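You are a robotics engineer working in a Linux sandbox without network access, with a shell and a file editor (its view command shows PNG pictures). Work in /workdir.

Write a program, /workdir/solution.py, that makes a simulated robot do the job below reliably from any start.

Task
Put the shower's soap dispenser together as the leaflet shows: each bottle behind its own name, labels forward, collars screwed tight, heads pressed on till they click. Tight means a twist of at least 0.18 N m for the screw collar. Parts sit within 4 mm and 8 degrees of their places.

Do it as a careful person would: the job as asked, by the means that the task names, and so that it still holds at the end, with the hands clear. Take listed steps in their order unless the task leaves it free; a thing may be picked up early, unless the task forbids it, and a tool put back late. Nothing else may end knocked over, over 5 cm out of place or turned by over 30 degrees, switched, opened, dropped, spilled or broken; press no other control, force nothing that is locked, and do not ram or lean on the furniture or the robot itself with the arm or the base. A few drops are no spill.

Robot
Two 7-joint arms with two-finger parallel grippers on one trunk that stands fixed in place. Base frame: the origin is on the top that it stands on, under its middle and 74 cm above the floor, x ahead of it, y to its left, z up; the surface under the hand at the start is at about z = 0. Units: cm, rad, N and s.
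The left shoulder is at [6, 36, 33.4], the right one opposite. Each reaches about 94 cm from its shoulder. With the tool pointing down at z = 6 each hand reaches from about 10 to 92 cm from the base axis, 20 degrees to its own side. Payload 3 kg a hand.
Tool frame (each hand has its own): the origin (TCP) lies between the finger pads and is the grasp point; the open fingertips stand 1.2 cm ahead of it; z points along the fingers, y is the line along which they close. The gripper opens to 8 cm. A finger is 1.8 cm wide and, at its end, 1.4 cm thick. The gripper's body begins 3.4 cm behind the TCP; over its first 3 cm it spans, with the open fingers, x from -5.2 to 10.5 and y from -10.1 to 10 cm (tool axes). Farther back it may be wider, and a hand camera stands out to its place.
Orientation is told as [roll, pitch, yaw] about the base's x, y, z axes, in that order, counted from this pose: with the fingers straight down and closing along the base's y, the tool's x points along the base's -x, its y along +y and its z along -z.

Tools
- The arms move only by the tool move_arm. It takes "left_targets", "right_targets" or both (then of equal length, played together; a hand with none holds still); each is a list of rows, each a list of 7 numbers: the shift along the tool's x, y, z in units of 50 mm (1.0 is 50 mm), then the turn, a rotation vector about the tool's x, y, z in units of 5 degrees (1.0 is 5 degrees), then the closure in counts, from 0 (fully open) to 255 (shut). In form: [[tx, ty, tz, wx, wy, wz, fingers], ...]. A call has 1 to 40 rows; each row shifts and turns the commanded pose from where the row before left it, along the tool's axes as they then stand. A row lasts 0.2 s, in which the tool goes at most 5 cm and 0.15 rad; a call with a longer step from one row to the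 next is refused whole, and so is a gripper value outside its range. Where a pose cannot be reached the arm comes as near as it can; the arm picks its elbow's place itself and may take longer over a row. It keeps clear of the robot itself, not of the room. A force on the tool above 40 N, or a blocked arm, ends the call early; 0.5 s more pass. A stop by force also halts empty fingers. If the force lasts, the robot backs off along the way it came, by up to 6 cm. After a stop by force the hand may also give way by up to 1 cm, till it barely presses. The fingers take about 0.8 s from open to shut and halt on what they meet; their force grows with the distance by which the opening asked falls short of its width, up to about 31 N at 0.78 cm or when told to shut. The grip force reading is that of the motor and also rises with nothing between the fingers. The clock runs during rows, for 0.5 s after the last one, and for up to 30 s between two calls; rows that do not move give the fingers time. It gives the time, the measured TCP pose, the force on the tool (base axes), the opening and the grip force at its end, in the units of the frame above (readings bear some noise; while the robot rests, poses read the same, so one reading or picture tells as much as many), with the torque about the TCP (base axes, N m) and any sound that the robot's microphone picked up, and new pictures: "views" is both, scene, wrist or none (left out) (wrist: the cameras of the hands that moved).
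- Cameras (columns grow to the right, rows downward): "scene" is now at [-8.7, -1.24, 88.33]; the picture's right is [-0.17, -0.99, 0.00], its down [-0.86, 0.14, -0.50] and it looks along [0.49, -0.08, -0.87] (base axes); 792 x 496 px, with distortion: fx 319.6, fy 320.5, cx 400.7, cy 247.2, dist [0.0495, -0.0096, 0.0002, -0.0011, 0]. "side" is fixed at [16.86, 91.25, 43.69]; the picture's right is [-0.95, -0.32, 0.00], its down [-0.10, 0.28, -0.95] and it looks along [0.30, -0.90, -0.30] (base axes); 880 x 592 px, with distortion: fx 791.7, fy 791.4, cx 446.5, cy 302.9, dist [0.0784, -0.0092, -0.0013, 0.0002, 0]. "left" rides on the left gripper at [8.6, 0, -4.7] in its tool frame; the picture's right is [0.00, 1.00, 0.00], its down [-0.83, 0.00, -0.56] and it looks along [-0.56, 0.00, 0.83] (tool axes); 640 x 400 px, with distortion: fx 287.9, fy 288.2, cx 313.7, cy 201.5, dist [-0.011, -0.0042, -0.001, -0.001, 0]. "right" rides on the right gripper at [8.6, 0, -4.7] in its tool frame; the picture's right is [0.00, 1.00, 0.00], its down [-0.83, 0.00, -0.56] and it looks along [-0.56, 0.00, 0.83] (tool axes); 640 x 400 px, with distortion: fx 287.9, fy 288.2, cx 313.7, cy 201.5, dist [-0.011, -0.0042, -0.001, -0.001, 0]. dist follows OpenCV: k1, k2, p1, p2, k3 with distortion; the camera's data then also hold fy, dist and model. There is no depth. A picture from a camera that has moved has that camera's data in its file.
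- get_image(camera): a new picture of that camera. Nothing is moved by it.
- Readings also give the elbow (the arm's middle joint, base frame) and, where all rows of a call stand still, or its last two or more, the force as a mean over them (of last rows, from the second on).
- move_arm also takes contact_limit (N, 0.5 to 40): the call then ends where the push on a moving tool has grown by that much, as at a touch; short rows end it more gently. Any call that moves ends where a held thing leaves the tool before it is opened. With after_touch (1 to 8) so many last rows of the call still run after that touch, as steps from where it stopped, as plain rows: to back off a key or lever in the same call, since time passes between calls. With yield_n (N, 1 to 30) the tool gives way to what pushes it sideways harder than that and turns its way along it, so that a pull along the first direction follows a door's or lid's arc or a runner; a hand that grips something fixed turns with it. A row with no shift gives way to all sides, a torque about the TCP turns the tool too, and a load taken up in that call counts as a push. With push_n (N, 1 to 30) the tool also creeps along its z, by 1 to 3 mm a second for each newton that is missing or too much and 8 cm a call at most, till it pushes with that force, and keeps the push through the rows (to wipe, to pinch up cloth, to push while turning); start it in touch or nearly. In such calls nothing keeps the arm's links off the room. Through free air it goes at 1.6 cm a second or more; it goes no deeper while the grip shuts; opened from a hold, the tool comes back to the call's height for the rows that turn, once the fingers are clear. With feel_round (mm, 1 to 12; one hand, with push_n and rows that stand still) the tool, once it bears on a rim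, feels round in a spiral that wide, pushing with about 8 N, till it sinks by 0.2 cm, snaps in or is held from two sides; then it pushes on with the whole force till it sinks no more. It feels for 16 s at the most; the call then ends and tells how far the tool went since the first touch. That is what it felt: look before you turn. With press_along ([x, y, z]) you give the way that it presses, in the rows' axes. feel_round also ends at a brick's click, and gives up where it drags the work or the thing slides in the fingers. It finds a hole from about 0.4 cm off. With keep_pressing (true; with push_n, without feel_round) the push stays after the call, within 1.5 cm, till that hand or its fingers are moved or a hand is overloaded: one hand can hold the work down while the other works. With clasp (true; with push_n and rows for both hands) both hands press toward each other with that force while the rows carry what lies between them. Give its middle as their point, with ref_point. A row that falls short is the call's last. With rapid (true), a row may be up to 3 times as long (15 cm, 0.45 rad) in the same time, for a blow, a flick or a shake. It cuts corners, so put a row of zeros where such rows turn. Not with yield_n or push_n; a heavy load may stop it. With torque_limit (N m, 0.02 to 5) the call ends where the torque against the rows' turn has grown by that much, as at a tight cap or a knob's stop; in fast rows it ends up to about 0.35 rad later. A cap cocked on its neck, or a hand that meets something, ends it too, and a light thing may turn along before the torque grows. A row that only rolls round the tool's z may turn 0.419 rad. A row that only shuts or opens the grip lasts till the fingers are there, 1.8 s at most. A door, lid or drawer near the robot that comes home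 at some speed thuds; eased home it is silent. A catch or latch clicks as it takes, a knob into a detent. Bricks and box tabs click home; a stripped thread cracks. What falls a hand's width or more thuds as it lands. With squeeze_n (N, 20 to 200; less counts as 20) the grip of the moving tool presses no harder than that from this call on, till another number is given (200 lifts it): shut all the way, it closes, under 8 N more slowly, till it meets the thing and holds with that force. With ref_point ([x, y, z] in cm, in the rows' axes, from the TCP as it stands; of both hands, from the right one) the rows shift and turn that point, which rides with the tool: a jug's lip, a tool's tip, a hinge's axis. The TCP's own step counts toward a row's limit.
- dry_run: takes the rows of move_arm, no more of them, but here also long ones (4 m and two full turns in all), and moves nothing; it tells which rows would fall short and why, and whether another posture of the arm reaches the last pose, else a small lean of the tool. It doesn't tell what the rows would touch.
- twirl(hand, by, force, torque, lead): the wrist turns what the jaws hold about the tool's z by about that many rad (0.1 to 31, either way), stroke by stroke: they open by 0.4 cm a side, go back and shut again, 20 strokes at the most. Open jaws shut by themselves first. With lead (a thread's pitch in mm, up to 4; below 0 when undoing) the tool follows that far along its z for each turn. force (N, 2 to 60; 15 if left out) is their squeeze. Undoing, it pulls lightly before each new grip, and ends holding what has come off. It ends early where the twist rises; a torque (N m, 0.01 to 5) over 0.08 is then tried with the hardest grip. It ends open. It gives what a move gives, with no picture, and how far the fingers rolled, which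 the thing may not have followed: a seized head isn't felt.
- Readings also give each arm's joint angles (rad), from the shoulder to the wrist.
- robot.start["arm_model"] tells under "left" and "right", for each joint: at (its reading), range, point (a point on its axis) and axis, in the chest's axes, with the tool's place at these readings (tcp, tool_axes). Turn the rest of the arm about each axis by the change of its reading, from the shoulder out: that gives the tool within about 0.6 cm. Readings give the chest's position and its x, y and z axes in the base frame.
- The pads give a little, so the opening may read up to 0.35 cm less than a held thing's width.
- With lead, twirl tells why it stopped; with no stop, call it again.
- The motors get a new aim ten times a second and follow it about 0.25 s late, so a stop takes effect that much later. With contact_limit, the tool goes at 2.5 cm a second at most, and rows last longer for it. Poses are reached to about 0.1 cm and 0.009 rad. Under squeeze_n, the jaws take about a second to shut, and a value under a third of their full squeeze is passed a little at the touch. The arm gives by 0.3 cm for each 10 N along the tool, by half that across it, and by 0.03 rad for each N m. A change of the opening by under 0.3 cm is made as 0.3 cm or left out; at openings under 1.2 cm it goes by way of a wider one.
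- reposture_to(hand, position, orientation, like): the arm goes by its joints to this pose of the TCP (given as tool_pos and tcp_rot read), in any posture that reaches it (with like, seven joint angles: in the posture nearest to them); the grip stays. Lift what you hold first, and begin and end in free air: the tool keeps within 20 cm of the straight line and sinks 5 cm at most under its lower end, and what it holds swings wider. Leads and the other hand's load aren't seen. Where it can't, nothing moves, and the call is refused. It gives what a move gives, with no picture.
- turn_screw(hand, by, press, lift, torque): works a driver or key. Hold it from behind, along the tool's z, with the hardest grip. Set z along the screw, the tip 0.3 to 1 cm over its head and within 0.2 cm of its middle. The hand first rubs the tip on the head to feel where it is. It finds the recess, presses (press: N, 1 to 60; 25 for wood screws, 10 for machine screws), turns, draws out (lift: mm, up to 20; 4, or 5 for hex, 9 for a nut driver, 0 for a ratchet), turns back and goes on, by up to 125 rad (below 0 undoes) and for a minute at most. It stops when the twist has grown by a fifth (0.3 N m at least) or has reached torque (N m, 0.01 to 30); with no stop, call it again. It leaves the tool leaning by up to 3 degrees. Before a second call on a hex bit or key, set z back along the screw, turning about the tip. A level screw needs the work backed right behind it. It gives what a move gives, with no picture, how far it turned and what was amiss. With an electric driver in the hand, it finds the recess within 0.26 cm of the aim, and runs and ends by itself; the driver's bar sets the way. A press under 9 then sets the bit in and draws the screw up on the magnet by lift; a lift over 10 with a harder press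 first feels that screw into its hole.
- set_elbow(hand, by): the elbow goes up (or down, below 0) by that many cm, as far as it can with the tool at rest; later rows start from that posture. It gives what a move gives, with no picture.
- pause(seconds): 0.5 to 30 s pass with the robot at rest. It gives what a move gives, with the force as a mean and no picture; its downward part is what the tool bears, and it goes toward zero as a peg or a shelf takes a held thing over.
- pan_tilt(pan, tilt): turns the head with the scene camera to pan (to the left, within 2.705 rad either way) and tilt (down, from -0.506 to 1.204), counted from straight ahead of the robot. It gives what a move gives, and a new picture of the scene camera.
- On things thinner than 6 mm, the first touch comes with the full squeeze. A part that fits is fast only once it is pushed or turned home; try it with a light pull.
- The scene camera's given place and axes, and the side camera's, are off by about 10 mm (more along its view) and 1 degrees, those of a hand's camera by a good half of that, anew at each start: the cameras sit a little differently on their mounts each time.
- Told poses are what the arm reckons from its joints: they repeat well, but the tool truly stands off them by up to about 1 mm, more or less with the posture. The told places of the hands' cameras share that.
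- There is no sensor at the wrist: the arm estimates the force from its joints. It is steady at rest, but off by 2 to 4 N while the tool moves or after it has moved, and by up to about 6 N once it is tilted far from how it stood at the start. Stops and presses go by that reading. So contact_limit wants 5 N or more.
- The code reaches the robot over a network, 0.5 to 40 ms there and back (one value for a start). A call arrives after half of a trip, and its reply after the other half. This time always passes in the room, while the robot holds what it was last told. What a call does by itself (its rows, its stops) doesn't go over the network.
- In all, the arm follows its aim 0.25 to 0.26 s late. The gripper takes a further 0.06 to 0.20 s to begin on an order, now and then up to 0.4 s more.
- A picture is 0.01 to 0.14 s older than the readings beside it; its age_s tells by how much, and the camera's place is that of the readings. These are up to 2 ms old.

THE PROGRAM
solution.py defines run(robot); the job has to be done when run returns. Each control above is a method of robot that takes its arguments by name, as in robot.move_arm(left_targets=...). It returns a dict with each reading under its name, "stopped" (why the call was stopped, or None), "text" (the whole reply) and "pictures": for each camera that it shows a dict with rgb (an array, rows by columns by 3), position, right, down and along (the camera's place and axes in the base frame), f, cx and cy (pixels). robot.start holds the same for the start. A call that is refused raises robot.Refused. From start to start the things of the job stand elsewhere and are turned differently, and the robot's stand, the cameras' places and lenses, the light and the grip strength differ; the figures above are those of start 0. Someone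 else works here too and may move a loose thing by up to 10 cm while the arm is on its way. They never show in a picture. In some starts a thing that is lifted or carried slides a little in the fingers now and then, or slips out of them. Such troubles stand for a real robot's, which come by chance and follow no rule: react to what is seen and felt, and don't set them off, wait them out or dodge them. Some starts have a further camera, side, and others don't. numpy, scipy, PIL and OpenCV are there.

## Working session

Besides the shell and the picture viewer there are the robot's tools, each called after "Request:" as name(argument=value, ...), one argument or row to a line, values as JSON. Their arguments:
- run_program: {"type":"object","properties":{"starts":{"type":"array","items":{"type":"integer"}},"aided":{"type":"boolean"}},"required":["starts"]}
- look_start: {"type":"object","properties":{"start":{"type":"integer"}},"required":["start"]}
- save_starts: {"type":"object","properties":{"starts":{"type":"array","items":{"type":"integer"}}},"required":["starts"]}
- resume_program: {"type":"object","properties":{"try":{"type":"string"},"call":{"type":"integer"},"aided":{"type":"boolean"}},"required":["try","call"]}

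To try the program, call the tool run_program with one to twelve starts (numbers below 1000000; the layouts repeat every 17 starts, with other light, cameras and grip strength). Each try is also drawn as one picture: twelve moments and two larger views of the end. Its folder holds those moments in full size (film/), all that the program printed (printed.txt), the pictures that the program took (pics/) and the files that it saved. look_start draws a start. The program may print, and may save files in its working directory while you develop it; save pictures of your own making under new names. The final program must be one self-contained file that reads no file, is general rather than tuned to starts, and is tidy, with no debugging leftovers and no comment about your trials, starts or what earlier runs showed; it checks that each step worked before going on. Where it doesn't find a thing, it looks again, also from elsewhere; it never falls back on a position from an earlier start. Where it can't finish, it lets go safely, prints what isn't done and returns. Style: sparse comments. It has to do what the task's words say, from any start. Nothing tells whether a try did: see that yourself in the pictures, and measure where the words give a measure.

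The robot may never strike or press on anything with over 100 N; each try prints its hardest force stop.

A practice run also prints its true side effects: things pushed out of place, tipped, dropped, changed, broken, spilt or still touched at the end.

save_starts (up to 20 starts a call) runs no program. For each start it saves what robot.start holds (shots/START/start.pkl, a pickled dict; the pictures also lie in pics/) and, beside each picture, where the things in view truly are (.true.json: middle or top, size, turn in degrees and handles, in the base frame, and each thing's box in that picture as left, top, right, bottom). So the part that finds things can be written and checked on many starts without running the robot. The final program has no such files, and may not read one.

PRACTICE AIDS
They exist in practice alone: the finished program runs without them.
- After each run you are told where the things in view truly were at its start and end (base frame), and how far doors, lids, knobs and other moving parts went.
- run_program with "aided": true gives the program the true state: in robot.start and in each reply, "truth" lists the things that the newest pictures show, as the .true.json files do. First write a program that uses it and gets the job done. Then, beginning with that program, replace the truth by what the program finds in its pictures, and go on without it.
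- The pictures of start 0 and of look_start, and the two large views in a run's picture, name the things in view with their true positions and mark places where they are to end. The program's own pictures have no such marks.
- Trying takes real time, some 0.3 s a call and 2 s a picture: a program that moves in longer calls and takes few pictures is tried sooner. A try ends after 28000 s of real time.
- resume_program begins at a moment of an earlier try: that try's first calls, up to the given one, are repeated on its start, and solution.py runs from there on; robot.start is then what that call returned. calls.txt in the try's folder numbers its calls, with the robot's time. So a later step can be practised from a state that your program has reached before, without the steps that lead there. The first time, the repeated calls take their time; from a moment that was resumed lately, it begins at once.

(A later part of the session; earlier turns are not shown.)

```bash
cd /workdir && cat dev/a_model.py dev/b_motion.py
```

```text
"""Puts the shower's soap dispenser together: tray, bottles, dip pumps, collars, heads."""
from collections import namedtuple
from functools import cache
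from itertools import permutations, product

import cv2
import numpy as np
from scipy.ndimage import maximum_filter
from scipy.spatial.transform import Rotation

# ---------------------------------------------------------------- poses (cm, degrees)

DOWN = np.diag([-1.0, 1.0, -1.0, 1.0])
UP = np.array([0.0, 0.0, 1.0])


def frame(x=0.0, y=0.0, z=0.0, yaw=0.0, pitch=0.0, roll=0.0):
    T = np.eye(4)
    T[:3, :3] = Rotation.from_euler("xyz", [roll, pitch, yaw], degrees=True).as_matrix()
    T[:3, 3] = x, y, z
    return T


def pointing(x, y, z, yaw=0.0, lean=0.0):
    """Tool pose with the fingers down, leaning about their closing line away from the camera."""
    return frame(x, y, z, yaw) @ DOWN @ frame(pitch=lean)


def twist(v):
    T = np.eye(4)
    T[:3, :3] = Rotation.from_rotvec(v[3:]).as_matrix()
    T[:3, 3] = v[:3]
    return T


def shifted(T, by):
    T = np.array(T)
    T[..., :3, 3] += by
    return T


def raised(T, dz):
    return shifted(T, dz * UP)


def carry(T, points):
    return points @ T[:3, :3].T + T[:3, 3]


def carry_all(poses, points):
    return np.asarray(points) @ poses[:, :3, :3].transpose(0, 2, 1) + poses[:, None, :3, 3]


def inv(T):
    return np.linalg.inv(T)


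def yaw_of(T):
    return np.degrees(np.arctan2(T[1, 0], T[0, 0]))


def tilt_of(T):
    return np.degrees(np.arccos(np.clip(T[2, 2], -1, 1)))


def apart(A, B):
    """Distance and angle between two poses."""
    turn = Rotation.from_matrix(A[:3, :3].T @ B[:3, :3]).magnitude()
    return np.linalg.norm(A[:3, 3] - B[:3, 3]), np.degrees(turn)


def between(A, B, step):
    distance, angle = apart(A, B)
    parts = np.linspace(0, 1, max(int(np.ceil(max(distance / step, angle / 7.0))), 1) + 1)
    turn = Rotation.from_matrix(A[:3, :3].T @ B[:3, :3]).as_rotvec()
    return np.array([shifted(A @ twist(np.r_[0, 0, 0, f * turn]), f * (B - A)[:3, 3]) for f in parts])


def unit(v):
    return v / np.maximum(np.linalg.norm(v, axis=-1, keepdims=True), 1e-9)


# ---------------------------------------------------------------- shapes

# A tint weighs the logs of red, green, blue, the least and the most of them, so that a shape stands out.
PALE, DULL, BLACK = (0, 0, 0, 1.0, -0.6), (0, 0, 0, -1.0, 0.6), (0, 0, 0, 0.45, -1.0)
DARK, WOOD = (-0.33, -0.34, -0.33, 0, 0), (0, 2.3, -1.8, 0, 0)
COLOURS = {"green": (-0.7, 1.0, -0.3, 0, 0), "orange": (0.7, 0, -0.7, 0, 0), "blue": (-0.8, 0, 0.8, 0, 0)}


class Block:
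    """A box with rounded upright edges and bevelled faces; with no height, a mark on a face, seen within that range."""

    def __init__(self, sx, sy, z0, z1, tint=None, x=0.0, y=0.0, radius=0.0, bevel=0.0, base=None, within=99.0):
        self.half = np.array([sx, sy, z1 - z0]) / 2
        self.pose = (np.eye(4) if base is None else base) @ frame(x, y, (z0 + z1) / 2)
        self.radius, self.tint, self.solid, self.within = radius, tint, z1 > z0, within
        angles = np.radians(np.arange(5.625, 360, 11.25))
        rim = np.c_[np.cos(angles), np.sin(angles)]
        rings = []
        for inset, z in ((bevel, self.half[2]), (0.0, self.half[2] - bevel)):
            r = max(radius - inset, 0.0)
            ring = np.sign(rim) * (self.half[:2] - inset - r) + r * rim
            rings += [np.c_[ring, np.full(len(ring), side * z)] for side in (1, -1)]
        self.corners = carry(self.pose, np.unique(np.vstack(rings).round(4), axis=0))

    def distance(self, T, points):
        d = np.abs(carry(inv(T @ self.pose), points)) - self.half
        x, y = d[..., 0] + self.radius, d[..., 1] + self.radius
        flat = np.hypot(np.maximum(x, 0), np.maximum(y, 0)) + np.minimum(np.maximum(x, y), 0) - self.radius
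        z = d[..., 2]
        return np.hypot(np.maximum(flat, 0), np.maximum(z, 0)) + np.minimum(np.maximum(flat, z), 0)

    def hides(self, T, points, eye, margin):
        back, rays = inv(T @ self.pose), unit(eye - points)
        start, way = carry(back, points), rays @ back[:3, :3].T + 1e-9
        a, b = (-self.half - margin - start) / way, (self.half + margin - start) / way
        enter, leave = np.maximum(np.minimum(a, b).max(1), 0.45 + margin), np.maximum(a, b).min(1)
        hit = (enter < leave) & (enter < np.linalg.norm(eye - points, axis=1))
        if self.radius > 0.4 and hit.any():
            along = np.linspace(enter[hit], leave[hit], 7)[..., None]
            hit[hit] = self.distance(T, points[hit] + along * rays[hit]).min(0) < margin
        return hit

    def skin(self, step=1.5):
        axes = [np.linspace(-h, h, int(np.ceil(2 * h / step)) + 1) for h in self.half]
        grid = np.stack(np.meshgrid(*axes), -1).reshape(-1, 3)
        return carry(self.pose, grid[(np.abs(grid) > self.half - 1e-6).any(1)])


def disc(diameter, z0, z1, tint=None, **more):
    return Block(diameter, diameter, z0, z1, tint, radius=diameter / 2, **more)


def bottle_shape(tint):
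    return [Block(5.0, 5.0, 0.0, 10.4, tint, radius=0.35, bevel=0.25), disc(2.36, 10.4, 12.2, tint),
            disc(1.7, 12.2, 12.2, DARK)]


# Each thing's front is its -y side.
WELLS = [(-7.8, 2.81), (0.0, 2.81), (7.8, 2.81)]
SLOT_Y = -3.42
BOARD = frame(y=-9.2, z=0.1, roll=60)
SHAPES = {
    "caddy": [Block(24.0, 13.0, 0.0, 3.6, PALE, radius=0.33, bevel=0.12), Block(20.2, 4.03, 3.55, 3.55, DARK, y=SLOT_Y)]
    + [Block(5.15, 5.15, 3.5, 3.5, DARK, x, y) for x, y in WELLS],
    "tray": [Block(20.0, 3.8, 0.0, 2.1, BLACK, radius=0.4, bevel=0.13), Block(19.5, 3.3, 2.05, 2.05, DARK, within=17.0)],
    "pump": [disc(0.55, -10.8, -3.0, PALE), disc(1.4, -2.6, 0.0, PALE), disc(2.3, 0.0, 0.2, PALE),
             disc(1.28, 0.2, 1.3, PALE), disc(1.12, 1.3, 3.25, PALE), disc(0.62, 3.25, 4.0, PALE)],
    "collar": [disc(3.35, 0.0, 1.9), disc(3.32, 1.9, 1.9, PALE), disc(1.4, 1.9, 1.9, DULL)],
    "head": [disc(2.16, 0.0, 2.08, BLACK, bevel=0.08), Block(0.6, 3.1, 1.47, 2.02, BLACK, y=-2.5, radius=0.25, bevel=0.17),
             disc(0.55, 1.05, 1.7, y=-3.85)],
    "stand": [Block(20.0, 4.4, 11.4, 12.2, WOOD), Block(20.0, 8.0, 0.0, 1.0, WOOD),
              Block(1.0, 4.4, 1.0, 11.4, x=-9.5), Block(1.0, 4.4, 1.0, 11.4, x=9.5)],
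    "leaflet": [Block(42.0, 30.2, -0.3, 0.3, PALE, y=15.1, base=BOARD), Block(42.0, 19.3, 0.0, 0.4),
                Block(34.0, 9.0, 0.0, 16.0, y=4.8)],
}
TILTS = {"bottle": (0, 25, 45, 68, 90, 110), "pump": (40, 65, 85), "tray": (0, 90, 180), "collar": (0, 90, 180), "head": (0, 180)}
CADDY_TOP, HOLES = 3.6, [frame(x, 0.0, 12.2) for x in (-6.0, 0.0, 6.0)]
TRAY_Z, BOTTLE_Z, PUMP_Z = 2.8, 1.0, 13.2
COLLAR_START, COLLAR_END, THREAD_LEAD = 12.7, 11.75, 0.3
HEAD_START, HEAD_END = 17.0, 16.45

TABLE = (-4.0, 77.0, -62.0, 58.0)
FIXTURES = [disc(9.6, 0, 8), Block(22, 6, 7, 11, x=-3.5), Block(14, 6, 11, 95, x=-5), Block(20, 400, 0, 200, x=95)]
for side in (36, -36):
    FIXTURES += [disc(14, 0, 12, x=6, y=side), disc(12.6, 12, 39, x=6, y=side), Block(20, 19.5, 0, 2.5, x=-2, y=side),
                 Block(16, 16, 0, 12, x=-2, y=side)]

PALM = [Block(5.6, 20.2, -10.5, -3.5), Block(2.6, 4.4, -9.0, -3.9, x=-3.9), Block(3.8, 3.6, -7.6, -3.4, x=8.7),
        Block(5.0, 2.0, -10.5, -6.0, x=5.0), Block(2.0, 7.0, -13.5, -10.5, y=7.0), Block(2.0, 7.0, -13.5, -10.5, y=-7.0)]
PALM_SKIN = np.vstack([block.skin(1.4) for block in PALM])


def fingers(width):
    return [Block(sx, sy, z0, z1, y=side * (width / 2 + gap + sy / 2)) for side in (1, -1)
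            for sx, sy, gap, z0, z1 in ((1.8, 1.45, 0.0, -0.9, 1.2), (2.1, 2.0, 0.5, -3.5, -0.9))]


class Thing:
    """A thing rides with its base (the caddy, the stand or an arm), if it has one. With no pose, it is lost."""

    def __init__(self, kind, colour=None):
        self.kind, self.colour, self.base, self.place, self.haunts = kind, colour, None, None, []
        self.shape = bottle_shape(COLOURS[colour]) if colour else SHAPES[kind]
        self.name = f"{colour} {kind}" if colour else kind
        self.skin = np.vstack([block.skin() for block in self.shape if block.solid])

    @property
    def pose(self):
        if self.base is None or self.place is None:
            return self.place
        return None if self.base.pose is None else self.base.pose @ self.place

    @property
    def fallen(self):
        return bool(tilt_of(self.pose) > 12)

    def set(self, pose, base=None):
        self.base, self.place = base, pose if base is None else inv(base.pose) @ pose

    def pivot(self, pose):
        """A level frame to turn the thing about."""
        return frame(*(carry(pose, self.shape[0].pose[:3, 3]) if tilt_of(pose) > 1 else pose[:3, 3]))

    def lies(self):
        """The ways in which it may come to rest on the table, or lean on something."""
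        turns = [frame(roll=tilt) for tilt in TILTS.get(self.kind, [0])]
        turns += [frame(pitch=side * 90) @ frame(yaw=side * 11) for side in (1, -1) if self.kind == "head"]
        corners = np.vstack([block.corners for block in self.shape])
        return [shifted(T, -carry(T, corners.mean(0)) * [1, 1, 0] - carry(T, corners)[:, 2].min() * UP) for T in turns]

    def solids(self):
        pose = self.pose
        return [] if pose is None else [(block, pose) for block in self.shape if block.solid]


def clearance(points, radii, solids):
    """The least gap between each set of balls (sets, balls, 3) and the solids."""
    least = np.full(len(points), 99.0)
    low, high = points.min(1) - 12, points.max(1) + 12
    for block, T in solids:
        corners = carry(T, block.corners)
        near = ((low < corners.max(0)) & (high > corners.min(0))).all(1)
        if near.any():
            least[near] = np.minimum(least[near], (block.distance(T, points[near]) - radii).min(1))
    return least


def hidden(points, eye, solids, margin=0.1):
    out = np.zeros(len(points), bool)
    for block, T in solids:
        out |= block.hides(T, points, eye, margin)
    return out


# ---------------------------------------------------------------- kinematics

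class Chain:
    """An arm's joints, from the robot's own arm model."""

    def __init__(self, start, name):
        model = start["arm_model"][name]
        chest = np.eye(4)
        chest[:3, :3], chest[:3, 3] = np.array(start["chest axes"]).T, start["chest position"]
        self.at = np.array(model["at"])
        self.low, self.high = np.array(model["range"]).T
        self.points = carry(chest, np.array(model["point"]))
        self.axes = unit(np.array(model["axis"]) @ chest[:3, :3].T)
        self.tool = np.eye(4)
        self.tool[:3, :3] = Rotation.from_matrix(np.array(model["tool_axes"]).T).as_matrix()
        self.tool[:3, 3] = model["tcp"]
        self.tool = chest @ self.tool
        self.cross = np.cross(self.axes[:, None], np.eye(3)).transpose(0, 2, 1)

    def forward(self, q):
        turn = (q - self.at)[..., None, None]
        spins = np.eye(3) + np.sin(turn) * self.cross + (1 - np.cos(turn)) * (self.cross @ self.cross)
        R, t = np.broadcast_to(np.eye(3), (len(q), 3, 3)), np.zeros((len(q), 3))
        points, axes = [], []
        for j in range(7):
            points.append(R @ self.points[j] + t)
            axes.append(R @ self.axes[j])
            R = R @ spins[:, j]
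            t = points[-1] - R @ self.points[j]
        tool = np.tile(np.eye(4), (len(q), 1, 1))
        tool[:, :3, :3], tool[:, :3, 3] = R @ self.tool[:3, :3], R @ self.tool[:3, 3] + t
        return np.stack(points, 1), np.stack(axes, 1), tool

    def guess(self, goals, swivel=0.0, wrist=0.0):
        way = goals[:, :3, 3] - 12 * goals[:, :3, 2] - self.points[0]
        q = np.tile([0.0, 0.2, swivel, 2.7 if wrist else 2.2, wrist, 0.3 if wrist else 0.85, 0.0], (len(goals), 1))
        q[:, 0] = np.arctan2(way[:, 1], way[:, 0]) * np.sign(self.axes[0, 2]) - swivel
        _, axes, tool = self.forward(q)
        have, want = tool[:, :3, 1], goals[:, :3, 1]
        roll = np.arctan2((np.cross(have, want) * axes[:, 6]).sum(1), (have * want).sum(1))
        middle = (self.low[6] + self.high[6]) / 2
        q[:, 6] = middle + (roll - middle + np.pi) % (2 * np.pi) - np.pi
        return q

    def solve(self, goals, seed, rounds=24):
        """Postures near the seed that reach the goals, and their strain (infinite if out of reach)."""
        q = np.array(np.broadcast_to(seed, (len(goals), 7)))
        ease = np.array([0.0, 0.0, 0.4, 0.0, 0.3, 0.0, 0.0])
        for _ in range(rounds):
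            points, axes, tool = self.forward(q)
            turn = Rotation.from_matrix(goals[:, :3, :3] @ tool[:, :3, :3].transpose(0, 2, 1)).as_rotvec()
            error = np.c_[goals[:, :3, 3] - tool[:, :3, 3], 30 * turn]
            J = np.concatenate([np.cross(axes, tool[:, None, :3, 3] - points), 30 * axes], 2)
            over = q - np.clip(q, self.low + 0.22, self.high - 0.22)
            stiff = 12.0 * (over != 0)
            H = J @ J.transpose(0, 2, 1) + (ease + stiff + 1.5)[..., None] * np.eye(7)
            step = np.linalg.solve(H, J @ error[..., None] - (ease * q + stiff * over)[..., None])[..., 0]
            q = q + step / np.maximum(1, np.abs(step).max(1, keepdims=True) / 0.35)
        spare = np.minimum(q - self.low, self.high - q).min(1)
        strain = 0.5 * (q[:, 2] ** 2 + q[:, 4] ** 2) + 40 * np.maximum(0.3 - spare, 0) ** 2 + 6 * np.maximum(0.95 - q[:, 3], 0)
        good = (np.linalg.norm(error, axis=1) < 0.25) & (spare > 0.05) & (q[:, 3] > 0.62)
        return q, np.where(good, strain, np.inf)

    def balls(self, q, whole=False):
        """Balls that cover the arm from the elbow to the hand's flange, or else the whole of it."""
        p, a, tool = self.forward(q)
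        tcp, along = tool[:, :3, 3], tool[:, :3, 2]
        shoulder, elbow, wrist = p[:, 1], p[:, 3], p[:, 5]
        fore = a[:, 4] * np.sign(((wrist - elbow) * a[:, 4]).sum(1, keepdims=True))
        balls = [(tcp - d * along, r) for d, r in ((14.0, 5.0), (18.0, 5.0), (22.0, 5.0), (25.5, 4.8))]
        balls += [(carry_all(tool, [[x, y, -13.5]])[:, 0], 3.0) for x, y in ((-4.4, 4.4), (-4.4, -4.4))]
        balls += [(wrist - d * fore + s * a[:, 5], 5.2) for d, s in ((0, 0), (0, 6.5), (0, -6.5), (8, 4), (8, -4))]
        balls += [(wrist - d * fore, 6.5) for d in (15, 22, 29)] + [(elbow + s * a[:, 3], 6.2) for s in (5, -5)]
        if whole:
            balls += [(shoulder + s * a[:, 1] - d * UP, 6.0) for s, d in ((7, 0), (-7, 0), (4, 8), (-4, 8))]
            balls += [(shoulder + f * (elbow - shoulder), 7.5) for f in (0.25, 0.5, 0.75)]
            balls += [(carry_all(tool, [spot])[:, 0], 4.5) for spot in ((0, 7.3, -7), (0, -7.3, -7), (7.3, 0, -6), (0, 0, -3))]
        return np.stack([b[0] for b in balls], 1), np.array([b[1] for b in balls])


# ---------------------------------------------------------------- moving

MOUNT = frame(8.57, 0.0, -4.81, pitch=-34.23) @ frame(yaw=90)
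TOUCH = 6.0
SEEDS = [(0.0, 0.0), (0.7, 0.0), (-0.7, 0.0), (0.0, 1.3), (0.0, -1.3)]


class Stuck(Exception):
    """The job cannot go on."""
< truncated lines 326-421 >
...= np.linalg.norm(way, axis=-1, keepdims=True)
        return shifted(T, rise * UP + unit(way) * np.clip(np.clip(radius, 36, 66) - radius, -rise / 2, rise / 2))

    def rate(self, poses, width, solids, rise=0.0, height=0.0, least=0.2):
        """The cost of each pose, reached from a height and straight down at last, and the posture to start in."""
        near = raised(poses, rise)
        top, parked = self.aloft(near, height), self.rig.other(self).home_posture
        path = [raised(poses, z) for z in np.linspace(0, rise, int(np.ceil(rise / 3.5)) + 1)]
        path += [near + f * (top - near) for f in (0.3, 0.65, 1.0) if (top != near).any()]
        room = np.where(np.linalg.norm(poses[:, :3, 3] - self.chain.points[1], axis=1) < 97, least + 3.0, 0.0)
        for stage in path:
            ok = room > least
            if ok.any():
                room[ok] = np.minimum(room[ok], self.hand_gaps(stage[ok], width, solids))
        costs, postures = np.full(len(poses), np.inf), np.zeros((len(poses), 7))
        for seed in SEEDS:
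            left = np.flatnonzero((room > least) & (costs > 0.8))
            if len(left):
                q, cost, gap = self.chain.guess(poses[left], *seed), 0.0, least + 3.0
                for stage, rounds in ((poses, 22), (near, 8), (top, 8)):
                    q, strain = self.chain.solve(stage[left], q, rounds)
                    cost, gap = cost + strain / 2, np.minimum(gap, self.arm_gaps(q, solids, parked))
                cost = cost + crowding(gap - least)
                better = cost < costs[left] - 0.05
                costs[left[better]], postures[left[better]] = cost[better], q[better]
        for failed in self.setbacks:
            costs += 6 * np.exp(-((poses - failed)[:, :3] ** 2 * [2, 2, 2, 0.05]).sum((1, 2)))
        return costs + crowding(room - least), postures

    def rows(self, path):
        steps = inv(path[:-1]) @ path[1:]
        turns = Rotation.from_matrix(steps[:, :3, :3]).as_rotvec(degrees=True)
        return [[*row, self.closure] for row in (np.c_[steps[:, :3, 3], turns] / 5).tolist()]

    def send(self, rows, **options):
        return self.rig.call("move_arm", **{f"{self.name}_targets": rows}, **options)

    def still(self, count):
        return count * [[0.0] * 6 + [self.closure]]

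    def look(self):
        reply = self.send(self.still(2), views="wrist")
        self.check_load()
        return View(reply["pictures"][self.name], self)

    def arrive(self, goal, reply):
        self.check_load(reply)
        distance, angle = apart(goal, self.pose)
        return not reply["stopped"] and distance < 0.7 and angle < 3

    def check_load(self, reply=None):
        if self.load and (self.width < self.load_width / 2 or reply and "left the tool" in str(reply["stopped"])):
            thing, self.load = self.load, None
            self.rig.lose(thing)
            self.grip(self.load_width + RELEASE)
            raise Slipped(f"the {thing.name} has slipped out of the {self.name} hand")

    def line(self, goal, step=4.0, **options):
        rows = self.rows(between(self.pose, goal, step))
        for first in range(0, len(rows), 40):
            reply = self.send(rows[first:first + 40], **options)
            if reply["stopped"]:
                break
        return self.arrive(goal, reply)

    def rise(self, height, step=3.0):
        return self.line(raised(self.pose, height), step)

    def lower(self, depth, step=0.5):
        """Go down gently; True if nothing was met."""
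        return self.line(raised(self.pose, -depth), step, contact_limit=TOUCH)

    def push(self, depth):
        """Aim that much lower, whatever is met."""
        return self.send(self.rows(between(self.pose, raised(self.pose, -depth), 0.2)))

    def can_reach(self, *goals):
        rows = [row for a, b in zip((self.pose, *goals), goals) for row in self.rows(between(a, b, 4.0))]
        if len(rows) > 40:
            rows = self.rows(np.array([self.pose, *goals]))
        return "fall short" not in self.rig.call("dry_run", **{f"{self.name}_targets": rows})["text"]

    def grip(self, width):
        self.closure = int(round(np.clip(255 * (1 - width / 8.0), 0, 255)))
        self.send(self.still(1))

    def route(self, goal, posture):
        """The lowest clear way: straight up, across by the joints, straight down."""
        solids, other, routes = self.rig.obstacles(self.load), self.rig.other(self).joints, []
        for height in (0, 14, 18, 22, 26, 30, 35, 40, 46, 52):
            ends = np.array([self.aloft(self.pose, height), self.aloft(goal, height)])
            (first, last), strain = self.chain.solve(ends, np.array([self.joints, posture]))
            if np.isfinite(strain).all():
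                swing = np.linspace(first, last, 31)
                legs = np.vstack([np.linspace(self.joints, first, 6)[1:], np.linspace(last, posture, 6)[:-1]])
                gaps = [min(self.hand_gaps(self.chain.forward(q)[2], self.width, solids, True).min(),
                            self.arm_gaps(q, solids, other).min() + 0.7) for q in (swing, legs)]
                routes.append((min(gaps[0], 8 * gaps[1]), ends, swing))
                if routes[-1][0] > 3.5:
                    break
        if not routes or max(route[0] for route in routes) < 0.8:
            raise Slipped(f"no clear way for the {self.name} arm")
        return max(routes, key=lambda route: route[0])[1:]

    def swing(self, postures, goal):
        """Follow the postures in stretches that are nearly straight, so that the arm takes no other way."""
        tools = self.chain.forward(postures)[2]
        places, middle = tools[:, :3, 3], len(postures) // 2
        bow = np.linalg.norm(places - np.linspace(places[0], places[-1], len(places)), axis=1).max()
        if middle > 3 and (bow > 15 or places[:, 2].min() < places[[0, -1], 2].min() - 3.5):
            return self.swing(postures[:middle + 1], tools[middle]) and self.swing(postures[middle:], goal)
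        turn = Rotation.from_matrix((goal @ DOWN)[:3, :3]).as_euler("xyz")
        try:
            reply = self.rig.call("reposture_to", hand=self.name, position=goal[:3, 3].tolist(),
                                  orientation=turn.tolist(), like=postures[-1].tolist())
        except self.rig.robot.Refused:
            stages = [*tools[6:-1:6], goal]
            return self.can_reach(*stages) and all(self.line(T) for T in stages)
        return self.arrive(goal, reply)

    def back_off(self):
        """Go straight up till the hand, and what it holds, is clear of the things."""
        poses = np.array([raised(self.pose, height) for height in range(16)])
        gaps = self.hand_gaps(poses, self.width, self.rig.solids(self.load), True)
        height = np.minimum(gaps, 1.0).argmax()
        if height:
            self.rise(height, 1.5)

    def travel(self, goal, posture):
        self.rig.other(self).park()
        self.cross(goal, posture)

    def surface(self):
        """Come up from among things whose places are not known."""
        skin = np.vstack([PALM_SKIN, [0, 0, 1.5]] + ([carry(self.load.place, self.load.skin)] if self.load else []))
        lack = self.rig.unknown_height() + 3 - carry(self.pose, skin)[:, 2].min()
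        if self.rig.unknown_height() and lack > 0:
            self.line(self.aloft(self.pose, self.pose[2, 3] + lack), 3.0)

    def cross(self, goal, posture):
        self.surface()
        (first, last), postures = self.route(goal, posture)
        there = apart(first, self.pose)[0] < 0.3 or self.line(first)
        if np.abs(postures[-1] - postures[0]).max() < 0.25:
            there = there and self.line(last)
        else:
            there = there and self.swing(postures, last)
        if not (there and (apart(last, goal)[0] < 0.01 or self.line(goal, 3.0))):
            raise Slipped(f"the {self.name} hand did not get where it was to go")

    def visit(self, poses, extra=0.0):
        """Go to the easiest of these poses, if any can be had."""
        costs, postures = self.rate(poses, 8.0, self.rig.obstacles(self.load), least=2.0)
        costs = costs + extra + 0.15 * np.abs(postures - self.joints).sum(1)
        for best in np.argsort(costs)[:3]:
            if np.isfinite(costs[best]):
                try:
                    self.travel(poses[best], postures[best])
                    return True
                except Slipped as trouble:
                    print(trouble)
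        return False

    def park(self):
        if apart(self.pose, self.home)[0] > 8:
            self.cross(self.home, self.home_posture)


# ---------------------------------------------------------------- choosing a grasp

# How far a thing is lifted straight up when taken, and lowered straight down into its place.
LIFT = {"tray": 4.0, "bottle": 7.0, "pump": 13.0, "collar": 3.5, "head": 3.5}
ENTRY = {"tray": 2.6, "bottle": 4.4, "pump": 12.3, "collar": 5.8, "head": 1.8}
WIDEN, RELEASE, RETREAT, HOVER = 2.2, 1.0, 6.0, 15.0
Grasps = namedtuple("Grasps", "tools widths costs alike firm")
Plan = namedtuple("Plan", "cost arm grasp width posture stop")


@cache
def grasps(kind, fallen):
    """Tool poses in the thing's frame. Those that hold it alike, by its symmetry, share a number."""
    if kind == "tray":
        groups = [([(x, 0, 2.3, 0), (-x, 0, 2.3, 180)], 3.8, cost) for x, cost in ((-3, 0), (-5, 1), (0, 4), (3, 5))]
    elif kind == "bottle":
        groups = [([(0, 0, z, yaw)], 5.0, z - 9.6) for z in (9.6, 10.3) for yaw in (0, 90, 180, 270)]
    elif kind == "head":
        groups = [([(0, 0, 1.5, 90 + off)], 2.15, abs(abs(off) - 15) / 40) for off in (0, 15, -15, 30, -30)]
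        groups += [([(0, 0, 1.5, 270 + off)], 2.15, 0.5 + abs(off) / 15) for off in (0, 15, -15, 30, -30)]
        groups += [([(0, -1.53, 1.7, yaw + off)], 5.2, 2 + abs(off) / 10) for off in (0, 10, -10) for yaw in (0, 180)]
    else:
        z, width = (2.4, 1.12) if kind == "pump" else (1.7, 3.35)
        groups = [([(0, 0, z, yaw) for yaw in range(0, 360, 15)], width, 0.0)]
    leans, rows = (0, 15, 30, 45, -15, -30) + (-45, -60, -75, 60, 75) * fallen, []
    for number, (lean, (spots, width, cost)) in enumerate(product(leans, groups)):
        for x, y, z, yaw in spots:
            tool = pointing(x, y, max(z, 1.7) if lean and not fallen else z, yaw, lean)
            shallow = frame(z=-0.55 if fallen and width < 3 else 0.0)
            rows.append((tool @ shallow, width, cost + (lean / (50 if fallen else 20)) ** 2, number, y == 0))
    return Grasps(*(np.array(column) for column in zip(*rows)))


class Planner:
    def __init__(self, rig):
        self.rig = rig

    def options(self, thing, pose, taking):
        """For each arm, the cost and the hovering posture of each grasp of the thing at that pose."""
        every, others = grasps(thing.kind, thing.fallen), self.rig.solids(thing)
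        tools, solids = pose @ every.tools, others + [(block, pose) for block in thing.shape if block.solid]
        rise, play = (LIFT[thing.kind], WIDEN) if taking else (max(ENTRY[thing.kind], RETREAT), RELEASE)
        skin, usable, found = carry(pose, thing.skin)[::3], (every.firm | taking) & (tools[:, 2, 2] < -0.45), []
        for arm in self.rig.arms:
            cost, postures = np.full(len(tools), np.inf), np.zeros((len(tools), 7))
            for width in set(every.widths[usable]):
                some = usable & (every.widths == width)
                cost[some], postures[some] = arm.rate(tools[some], width + play, solids, rise, HOVER)
            eyes = arm.aloft(raised(tools, rise), HOVER) if taking else raised(tools, ENTRY[thing.kind])
            for i in np.flatnonzero(np.isfinite(cost)):
                cost[i] += 3 * hidden(skin, (eyes[i] @ MOUNT)[:3, 3], others).mean() ** 2
            found.append((cost, postures))
        return found

    def match(self, thing, takes, puts, stop=None):
        """The best grasp for both taking and putting; stop is where the thing then stands, short of its goal."""
        every, plans = grasps(thing.kind, thing.fallen), []
        for arm, (take, first), (put, last) in zip(self.rig.arms, takes, puts):
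            total = (take + every.costs)[:, None] + put + 0.12 * np.abs(first[:, None] - last).sum(2)
            total[every.alike[:, None] != every.alike] = np.inf
            i, j = np.unravel_index(total.argmin(), total.shape)
            end = None if stop is None else stop @ every.tools[j] @ inv(every.tools[i])
            plans.append(Plan(total[i, j], arm, every.tools[i], every.widths[i], first[i], end))
        return min(plans, key=lambda plan: plan.cost)

    def free_spots(self, thing):
        spots = np.array([(x, y, 2.0) for x in range(22, 60, 3) for y in range(-45, 46, 3)])
        room = clearance(spots[:, None], 0.0, self.rig.solids(thing)) - np.abs(thing.skin[:, :2]).max()
        merit = np.minimum(room, 11) - 0.12 * np.abs(spots[:, 1]) - 0.1 * np.abs(spots[:, 0] - 38)
        chosen = []
        for i in np.argsort(-merit):
            if room[i] > 2 and all(np.linalg.norm(spots[i, :2] - spot) > 9 for spot in chosen):
                chosen.append(spots[i, :2])
        return chosen[:6]

    def detour(self, thing, takes, puts=None):
        """The way to a free spot on the table, at the cost of going on from there to the goal, if there is one."""
        plans = [self.match(thing, takes, takes)._replace(cost=np.inf)]
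        for spot in self.free_spots(thing):
            for yaw in range(0, {"tray": 180, "collar": 1}.get(thing.kind, 360), 60):
                stop = frame(*spot, 0.0, yaw)
                there = self.options(thing, stop, True)
                plan = self.match(thing, takes, there, stop)
                plans.append(plan._replace(cost=plan.cost + 2 + (self.match(thing, there, puts).cost if puts else 0)))
            if min(plan.cost for plan in plans) < (np.inf if puts else 9):
                break
        return min(plans, key=lambda plan: plan.cost)

    def plan(self, things, goal):
        """The easiest of these like things to take to the goal (with none: to stand on a free spot), and the way."""
        plans, tried = [], []
        for thing in things:
            takes = self.options(thing, thing.pose, True)
            puts = None if goal is None else self.options(thing, goal, False)
            plans.append((self.match(thing, takes, puts) if puts else self.detour(thing, takes), thing))
            tried.append((self.match(thing, takes, takes).cost, thing, takes, puts))
            if plans[-1][0].cost < 4.5:
                break
        _, thing, takes, puts = min(tried, key=lambda entry: entry[0])
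        if puts and thing.kind != "pump" and min(plan.cost for plan, _ in plans) > 10:
            plans.append((self.detour(thing, takes, puts), thing))
        plan, thing = min(plans, key=lambda entry: entry[0].cost)
        if not np.isfinite(plan.cost):
            raise Stuck(f"no hand can take the {thing.name} to its place")
        return thing, plan
```

```bash
cd /workdir && sed -n 1,115p dev/b_motion.py
```

```text
# ---------------------------------------------------------------- moving

MOUNT = frame(8.57, 0.0, -4.81, pitch=-34.23) @ frame(yaw=90)
TOUCH = 6.0
SEEDS = [(0.0, 0.0), (0.7, 0.0), (-0.7, 0.0), (0.0, 1.3), (0.0, -1.3)]


class Stuck(Exception):
    """The job cannot go on."""


class Slipped(Exception):
    """A step has failed, and has to be begun again."""


def crowding(gap):
    return np.where(gap > 0, 1 / (np.abs(gap) + 0.3) - 0.3, np.inf)


def vantages(target, distance, yaws, leans):
    """Tool poses from which the hand's camera looks at the target."""
    poses = np.array([pointing(0, 0, 0, yaw, lean) for yaw, lean in product(yaws, leans)])
    cameras = poses @ MOUNT
    return shifted(poses, np.asarray(target) - distance * cameras[:, :3, 2] - cameras[:, :3, 3])


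class Rig:
    """The robot, its latest readings and what is known of the room."""

    def __init__(self, robot):
        self.robot, self.reading, self.things, self.last_seen = robot, robot.start, [], {}
        self.arms = [Arm(self, "left", 1), Arm(self, "right", -1)]

    def call(self, control, **arguments):
        reply = getattr(self.robot, control)(**arguments)
        if "left_tool_pos" in reply:
            self.reading = reply
        return reply

    def solids(self, *but):
        fixed = [(block, np.eye(4)) for block in FIXTURES]
        return fixed + [solid for thing in self.things if thing not in but for solid in thing.solids()]

    def lose(self, thing):
        self.last_seen[thing] = thing.pose
        thing.set(None)

    def unknown_height(self):
        """How high the things may reach whose places are not known."""
        return max([27.0 if thing.kind == "leaflet" else 18.6 for thing in self.things if thing.pose is None], default=0.0)

    def obstacles(self, *but):
        height = self.unknown_height()
        return self.solids(*but) + [(Block(84, 125, 0, height, x=40), np.eye(4))] * (height > 0)

    def other(self, arm):
        return self.arms[arm is self.arms[0]]


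class Arm:
    def __init__(self, rig, name, side):
        self.rig, self.name, self.chain = rig, name, Chain(rig.robot.start, name)
        self.closure, self.setbacks = 0, []
        self.load, self.load_width, self.fix = None, 0.0, np.eye(4)
        self.home = pointing(20.0, side * 88.0, 45.0, side * 75.0)
        self.home_posture = self.chain.solve(self.home[None], self.chain.guess(self.home[None]))[0][0]

    def read(self, key):
        return self.rig.reading[f"{self.name}_{key}"]

    @property
    def pose(self):
        roll, pitch, yaw = np.degrees(self.read("tcp_rot"))
        return frame(*self.read("tool_pos"), yaw, pitch, roll) @ DOWN

    @property
    def joints(self):
        return np.array(self.read("joint angles"))

    @property
    def width(self):
        return self.read("width")

    def hand_gaps(self, poses, width, solids, loaded=False):
        blocks = PALM + fingers(width)
        skin = [PALM_SKIN] + [block.skin(0.9) for block in fingers(width)]
        if loaded and self.load:
            skin.append(carry(self.load.place, self.load.skin))
        hand = carry_all(poses, np.vstack(skin))
        tips = carry_all(inv(poses), [carry(T @ block.pose, block.half * UP) for block, T in solids])
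        return np.min([clearance(hand, 0.0, solids), 10 * (hand[..., 2].min(1) - 0.1),
                       clearance(tips, 0.0, [(block, np.eye(4)) for block in blocks])], 0)

    def arm_gaps(self, postures, solids, other_posture):
        balls, radii = self.chain.balls(postures)
        own, own_radii = self.chain.balls(postures, whole=True)
        theirs, their_radii = self.rig.other(self).chain.balls(other_posture[None], whole=True)
        to_other = np.linalg.norm(own[:, :, None] - theirs, axis=-1) - own_radii[:, None] - their_radii
        return np.min([clearance(balls, radii, solids), to_other.min((1, 2)) - 3, (balls[..., 2] - radii).min(1)], 0)

    def aloft(self, T, height):
        """Poses taken up to that height, and toward where the arm is at ease."""
        rise = np.maximum(height - T[..., 2, 3:], 0.0)
        way = (T[..., :3, 3] - 12 * T[..., :3, 2] - self.chain.points[0]) * [1, 1, 0]
        radius = np.linalg.norm(way, axis=-1, keepdims=True)
        return shifted(T, rise * UP + unit(way) * np.clip(np.clip(radius, 36, 66) - radius, -rise / 2, rise / 2))

    def rate(self, poses, width, solids, rise=0.0, height=0.0, least=0.2):
        """The cost of each pose, reached from a height and straight down at last, and the posture to start in."""
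        near = raised(poses, rise)
        top, parked = self.aloft(near, height), self.rig.other(self).home_posture
        path = [raised(poses, z) for z in np.linspace(0, rise, int(np.ceil(rise / 3.5)) + 1)]
        path += [near + f * (top - near) for f in (0.3, 0.65, 1.0) if (top != near).any()]
```

```bash
cd /workdir && cat dev/c_vision.py
```

```text
# ---------------------------------------------------------------- seeing

Edges = namedtuple("Edges", "points normals tints")
Found = namedtuple("Found", "pose score seen")
TURNS = {"tray": 180, "stand": 180, "bottle": 90, "collar": 1, "pump": 1}


def sample(image, pixels):
    flat = pixels.reshape(-1, pixels.shape[-2], 2).astype(np.float32)
    values = cv2.remap(image, flat[..., 0], flat[..., 1], cv2.INTER_LINEAR, borderMode=cv2.BORDER_REPLICATE)
    return values.reshape(pixels.shape[:-1] + image.shape[2:])


def slopes(image, blur):
    """The gradient, levelled off so that a clear edge has a length of nearly one."""
    smooth = cv2.GaussianBlur(image, (0, 0), blur)
    slope = np.dstack([cv2.Sobel(smooth, cv2.CV_32F, 1, 0), cv2.Sobel(smooth, cv2.CV_32F, 0, 1)]) * (0.3 * blur + 0.15)
    return slope / np.sqrt(slope[..., :1] ** 2 + slope[..., 1:] ** 2 + np.float32(0.03))


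class View:
    def __init__(self, picture, arm):
        self.arm, self.lens, self.tinted = arm, picture, {}
        self.told = shifted(np.eye(4), picture["position"])
        self.told[:3, :3] = Rotation.from_matrix(np.array([picture[k] for k in ("right", "down", "along")]).T).as_matrix()
        self.rgb = cv2.GaussianBlur(picture["rgb"].astype(np.float32), (0, 0), 0.6)
        self.tool = self.told @ inv(MOUNT)
        self.fingers = [(block, self.tool) for block in fingers(arm.width)]
        self.free = np.ones(self.rgb.shape[:2], np.float32)
        for block, T in self.fingers:
            cv2.fillConvexPoly(self.free, cv2.convexHull(self.project(carry(T, block.corners)).astype(np.int32)), 0.0)

    @property
    def camera(self):
        return self.told @ self.arm.fix

    def image(self, tint):
        if tint not in self.tinted:
            logs = np.log(self.rgb + 20)
            self.tinted[tint] = np.dstack([logs, logs.min(2), logs.max(2)]) @ np.float32(tint)
        return self.tinted[tint]

    def project(self, points, camera=None):
        seen = carry(inv(self.camera if camera is None else camera), points)
        x, y = np.moveaxis(np.clip(seen[..., :2] / np.maximum(seen[..., 2:], 0.05), -2, 2), -1, 0)
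        k1, k2, p1, p2, k3 = self.lens.get("dist", np.zeros(5))
        r = np.minimum(x * x + y * y, 2.5)
        gain = 1 + r * (k1 + r * (k2 + r * k3))
        u = self.lens["f"] * (x * gain + 2 * p1 * x * y + p2 * (r + 2 * x * x)) + self.lens["cx"]
        v = self.lens.get("fy", self.lens["f"]) * (y * gain + 2 * p2 * x * y + p1 * (r + 2 * y * y)) + self.lens["cy"]
        return np.stack([u, v], -1)

    def inside(self, pixels):
        return ((pixels > 4) & (pixels < np.array(self.rgb.shape[1::-1]) - 5)).all(-1)

    def shows(self, points, solids):
        shown = self.inside(self.project(points))
        if shown.any():
            outside = clearance(points[shown, None], 0.0, solids) > -0.15
            shown[shown] = outside & ~hidden(points[shown], self.camera[:3, 3], solids + self.fingers)
        return shown

    def patch(self, face, xs, zs, solids):
        """The logs of red, green and blue on a face that looks along its -y, if the view shows it."""
        points = carry(face, np.array([(x, 0.0, z) for x in xs for z in zs]))
        shown = self.shows(points, solids)
        if shown.mean() > 0.4 and unit(self.camera[:3, 3] - points.mean(0)) @ -face[:3, 1] > 0.22:
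            return np.log(sample(self.rgb, self.project(points[shown])) + 20).mean(0)


def outline(thing, pose, camera, spacing):
    """Points along the thing's edges, in its own frame, and the way out of it in the picture."""
    eye, parts = carry(inv(pose), camera[:3, 3]), [(np.zeros((0, 3)), np.zeros((0, 2)), np.zeros((0, 5)))]
    for block in thing.shape:
        seen = carry(inv(camera) @ pose, block.corners)
        way = eye - block.pose[:3, 3]
        facing = block.solid or (unit(way) @ block.pose[:3, 2] > 0.15 and np.linalg.norm(way) < block.within)
        if block.tint is None or seen[:, 2].min() < 1 or not facing:
            continue
        flat = seen[:, :2] / seen[:, 2:]
        ring = cv2.convexHull(flat.astype(np.float32), returnPoints=False)[:, 0]
        sides = flat[np.roll(ring, -1)] - flat[ring]
        marks = np.r_[0, np.linalg.norm(sides, axis=1).cumsum()]
        place = np.interp(np.arange(0, 0.999 * marks[-1], max(spacing, marks[-1] / 1500)), marks, np.arange(len(marks)))
        side, part = place.astype(int), place[:, None] % 1
        a, b = ring[side], np.roll(ring, -1)[side]
        near, far = (1 - part) / seen[a, 2:], part / seen[b, 2:]
        points = (near * block.corners[a] + far * block.corners[b]) / (near + far)
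        normals = unit(sides[side, ::-1] * [1, -1])
        others = [(other, np.eye(4)) for other in thing.shape if other.solid and other is not block]
        keep = ~hidden(points, eye, others, 0.03)
        if block.solid:
            keep &= ~hidden(points, 2 * points - eye, [solid for solid in others if solid[0].tint == block.tint], -0.05)
        parts.append((points[keep], normals[keep], np.tile(block.tint, (keep.sum(), 1))))
    return Edges(*map(np.vstack, zip(*parts)))


def edges_in(view, thing, pose, solids):
    edges = outline(thing, pose, view.camera, 0.011)
    shown = view.shows(carry(pose, edges.points), solids)
    return Edges(*(column[shown] for column in edges))


def by_tint(edges):
    return [(tint, (edges.tints == tint).all(1)) for tint in set(map(tuple, edges.tints.tolist()))]


def measure(view, edges, pixels):
    """How far out from each pixel the edge truly lies, and how clear it is."""
    steps = np.arange(-4.5, 4.6, 0.5)
    probes = pixels[:, None] + steps[:, None] * edges.normals[:, None]
    levels = np.zeros(probes.shape[:2])
    for tint, some in by_tint(edges):
        levels[some] = sample(view.image(tint), probes[some])
    colours = sample(view.rgb, probes)
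    clear = np.clip((levels[:, :-4] - levels[:, 4:]) / 0.09 - 0.15, 0, 1)
    steep = np.linalg.norm(colours[:, :-4] - colours[:, 4:], axis=2)
    peaks = (steep[:, 1:-1] >= steep[:, :-2]) & (steep[:, 1:-1] > steep[:, 2:])
    merit = peaks * (clear * np.sqrt(steep) * np.exp(-steps[2:-2] ** 2 / 10))[:, 1:-1]
    each, best = np.arange(len(pixels)), merit.argmax(1) + 1
    before, at, after = (steep[each, best + k] for k in (-1, 0, 1))
    shift = np.clip(0.25 * (after - before) / np.maximum(2 * at - before - after, 1e-6), -0.25, 0.25)
    return steps[best + 2] + shift, clear[each, best] * (merit.max(1) > 0)


class Match:
    """A thing's edges in one view, and how they move with each way in which its pose is free."""

    def __init__(self, view, thing, pose, solids, pivots, freedoms):
        self.view, self.edges = view, edges_in(view, thing, pose, solids)
        points = carry(pose, self.edges.points)
        self.pixels = view.project(points)
        pivots = np.broadcast_to(pivots, (len(freedoms), 4, 4))
        nudged = [view.project(carry(T @ twist(way / 100) @ inv(T), points)) for T, way in zip(pivots, freedoms)]
        self.moves = 100 * (np.stack(nudged, -1) - self.pixels[..., None])
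        self.across = np.einsum("nd,ndk->nk", self.edges.normals, self.moves)

    def scores(self, trials, blur, every):
        total = np.zeros(len(trials))
        for tint, some in by_tint(self.edges):
            some = np.flatnonzero(some)[::every]
            pixels = self.pixels[some] + np.einsum("ndk,tk->tnd", self.moves[some], trials, optimize=True)
            total -= np.einsum("tnd,nd->t", sample(slopes(self.view.image(tint), blur), pixels), self.edges.normals[some])
        return total * every


def fit(thing, views, solids, guess, doubt, pivot=None):
    """The pose near the guess at which the thing's edges meet those in the views.

    doubt tells how far off the guess may be, along (cm) and about (degrees) the pivot's axes."""
    pivot = thing.pivot(guess) if pivot is None else pivot
    freedoms = np.diag(np.r_[doubt[:3], np.radians(doubt[3:])])[np.flatnonzero(doubt)]
    amount, reach, rounds = np.zeros(len(freedoms)), np.inf, 0
    while True:
        pose = pivot @ twist(amount @ freedoms) @ inv(pivot) @ guess
        matches = [Match(view, thing, pose, solids, pivot @ twist(amount @ freedoms), freedoms) for view in views]
        matches = [match for match in matches if len(match.pixels) > 5]
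        if not matches:
            return Found(guess, 0.0, 0)
        across = np.vstack([match.across for match in matches])
        _, spread, axes = np.linalg.svd(across / np.sqrt(len(across)), full_matrices=False)
        spans = np.minimum(1.2 * spread, reach)
        if spans.max() > 1.6:
            step = next(s for s in 1.1 ** np.arange(80) if np.prod(2 * np.round(spans / s) + 1) < 2500)
            grid = [np.arange(-n, n + 1) * step for n in np.round(spans / step)]
            trials = np.array(list(product(*grid))) / np.maximum(spread, 1e-6) @ axes
            every = len(across) // 130 + 1
            scores = sum(match.scores(trials, np.clip(0.55 * step, 0.8, 9), every) for match in matches) / len(across)
            amount = amount + trials[(scores - 0.04 * ((amount + trials) ** 2).sum(1)).argmax()]
            reach = min(1.3 * step, 0.6 * spans.max())
            continue
        offsets, clear = map(np.concatenate, zip(*(measure(m.view, m.edges, m.pixels) for m in matches)))
        if rounds == 4:
            return Found(pose, (clear * np.exp(-(offsets / 1.6) ** 4)).mean(), len(offsets))
        change = np.zeros(len(amount))
        for scale in (1.5, 0.8, 0.6):
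            weights = clear / (1 + ((offsets - across @ change) / scale) ** 2) * 2 / max(len(offsets), 15)
            normal = across.T @ (weights[:, None] * across) + np.eye(len(amount))
            change = np.linalg.solve(normal, across.T @ (weights * offsets) - amount)
        amount, reach, rounds = amount + change, 0.0, rounds + 1


def scan(thing, views, region, lie):
    """Poses on the table, lying so, at which the views show something like the thing's upper edges."""
    radius = np.linalg.norm(carry(lie, thing.skin)[:, :2], axis=1).max()
    cell = float(np.clip(radius / 22, 0.22, 1.0))
    edges = outline(thing, lie, frame(z=70.0, roll=180), max(radius / 400, 0.005))
    points, normals = carry(lie, edges.points), np.c_[edges.normals * [1, -1], np.zeros(len(edges.normals))]
    pad = int(radius / cell) + 3
    xs, ys = (np.arange(low - pad * cell, high + pad * cell, cell) for low, high in (region[:2], region[2:]))
    ground, shape = np.stack(np.meshgrid(xs, ys, 0.0), -1)[:, :, 0], (len(ys) - 2 * pad, len(xs) - 2 * pad)
    keys, layers = [(tuple(tint), round(z / cell) * cell) for tint, z in zip(edges.tints.tolist(), points[:, 2])], {}
    for tint, z in set(keys):
        total, count = 0.0, 0.0
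        for view in views:
            pixels, grain = view.project(ground + z * UP), cell * view.lens["f"] / view.camera[2, 3]
            flat = sample(cv2.GaussianBlur(view.image(tint), (0, 0), 0.4 * grain), pixels)
            shown = view.inside(pixels) * sample(view.free, pixels)
            total, count = total + np.moveaxis(slopes(flat, 1.0), 2, 0) * shown, count + shown
        layers[tint, z] = np.ascontiguousarray(total / np.maximum(count, 1), np.float32)
    turns = TURNS.get(thing.kind, 360) if tilt_of(lie) < 1 else 360
    best, best_yaw = np.zeros(shape, np.float32), np.zeros(shape)
    for yaw in np.arange(0, turns, np.degrees(2.2 * cell / radius)):
        total, cells = np.zeros(shape, np.float32), np.round(carry(frame(yaw=yaw), points) / cell).astype(int) + pad
        for key, (i, j, _), (nx, ny, _) in zip(keys, cells, np.float32(carry(frame(yaw=yaw), normals))):
            layer = layers[key][:, j:j + shape[0], i:i + shape[1]]
            total -= nx * layer[0] + ny * layer[1]
        best_yaw[total > best], best = yaw, np.maximum(best, total)
    peaks = np.argwhere((best == maximum_filter(best, int(2.0 / cell) | 1)) & (best > 0.12 * len(keys)))
    return [(best[j, i] / len(keys), frame(xs[i + pad], ys[j + pad], 0.0, best_yaw[j, i]) @ lie) for j, i in peaks]


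def calibrate(rig, thing, views):
    """Find how each hand's camera truly sits on its mount, from many views of one thing."""
    doubts = np.r_[np.tile(np.repeat([2.0, 0.04], 3), 2), np.tile(np.repeat([0.06, 0.002], 3), len(views)), 2.0, 2.0, 0.05]
    freedoms, solids, parts = np.vstack([-np.eye(6), np.eye(6)[[0, 1, 5]]]), rig.solids(thing), []
    for index, view in enumerate(views):
        found = fit(thing, [view], solids, thing.pose, (2, 2, 0, 0, 0, 4))
        found = fit(thing, [view], solids, found.pose, (0.5, 0.5, 1, 2, 2, 2))
        if found.score > 0.55 and found.seen > 20:
            match = Match(view, thing, found.pose, solids, 6 * [view.camera] + 3 * [thing.pose], freedoms)
            offsets, clear = measure(view, match.edges, match.pixels)
            misses = match.pixels - view.project(carry(thing.pose, match.edges.points))
            rates, mount, own = np.zeros((len(clear), len(doubts))), 6 * rig.arms.index(view.arm), 12 + 6 * index
            rates[:, np.r_[mount:mount + 6, own:own + 6, -3:0]] = match.across[:, np.r_[:6, :9]]
            parts.append((rates, offsets + (misses * match.edges.normals).sum(1), clear * min(1, 30 / len(clear))))
    if parts:
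        (rates, misses, weights), x = map(np.concatenate, zip(*parts)), np.zeros(len(doubts))
        for scale in (30, 3, 1, 0.7, 0.7):
            trust = weights / (1 + ((misses - rates @ x) / scale) ** 2)
            x = np.linalg.solve(rates.T @ (trust[:, None] * rates) + np.diag(doubts ** -2), rates.T @ (trust * misses))
        for arm, change in zip(rig.arms, x[:12].reshape(2, 6)):
            arm.fix = arm.fix @ twist(change)
        thing.set(thing.pose @ twist(x[-3:] @ freedoms[6:]))
```

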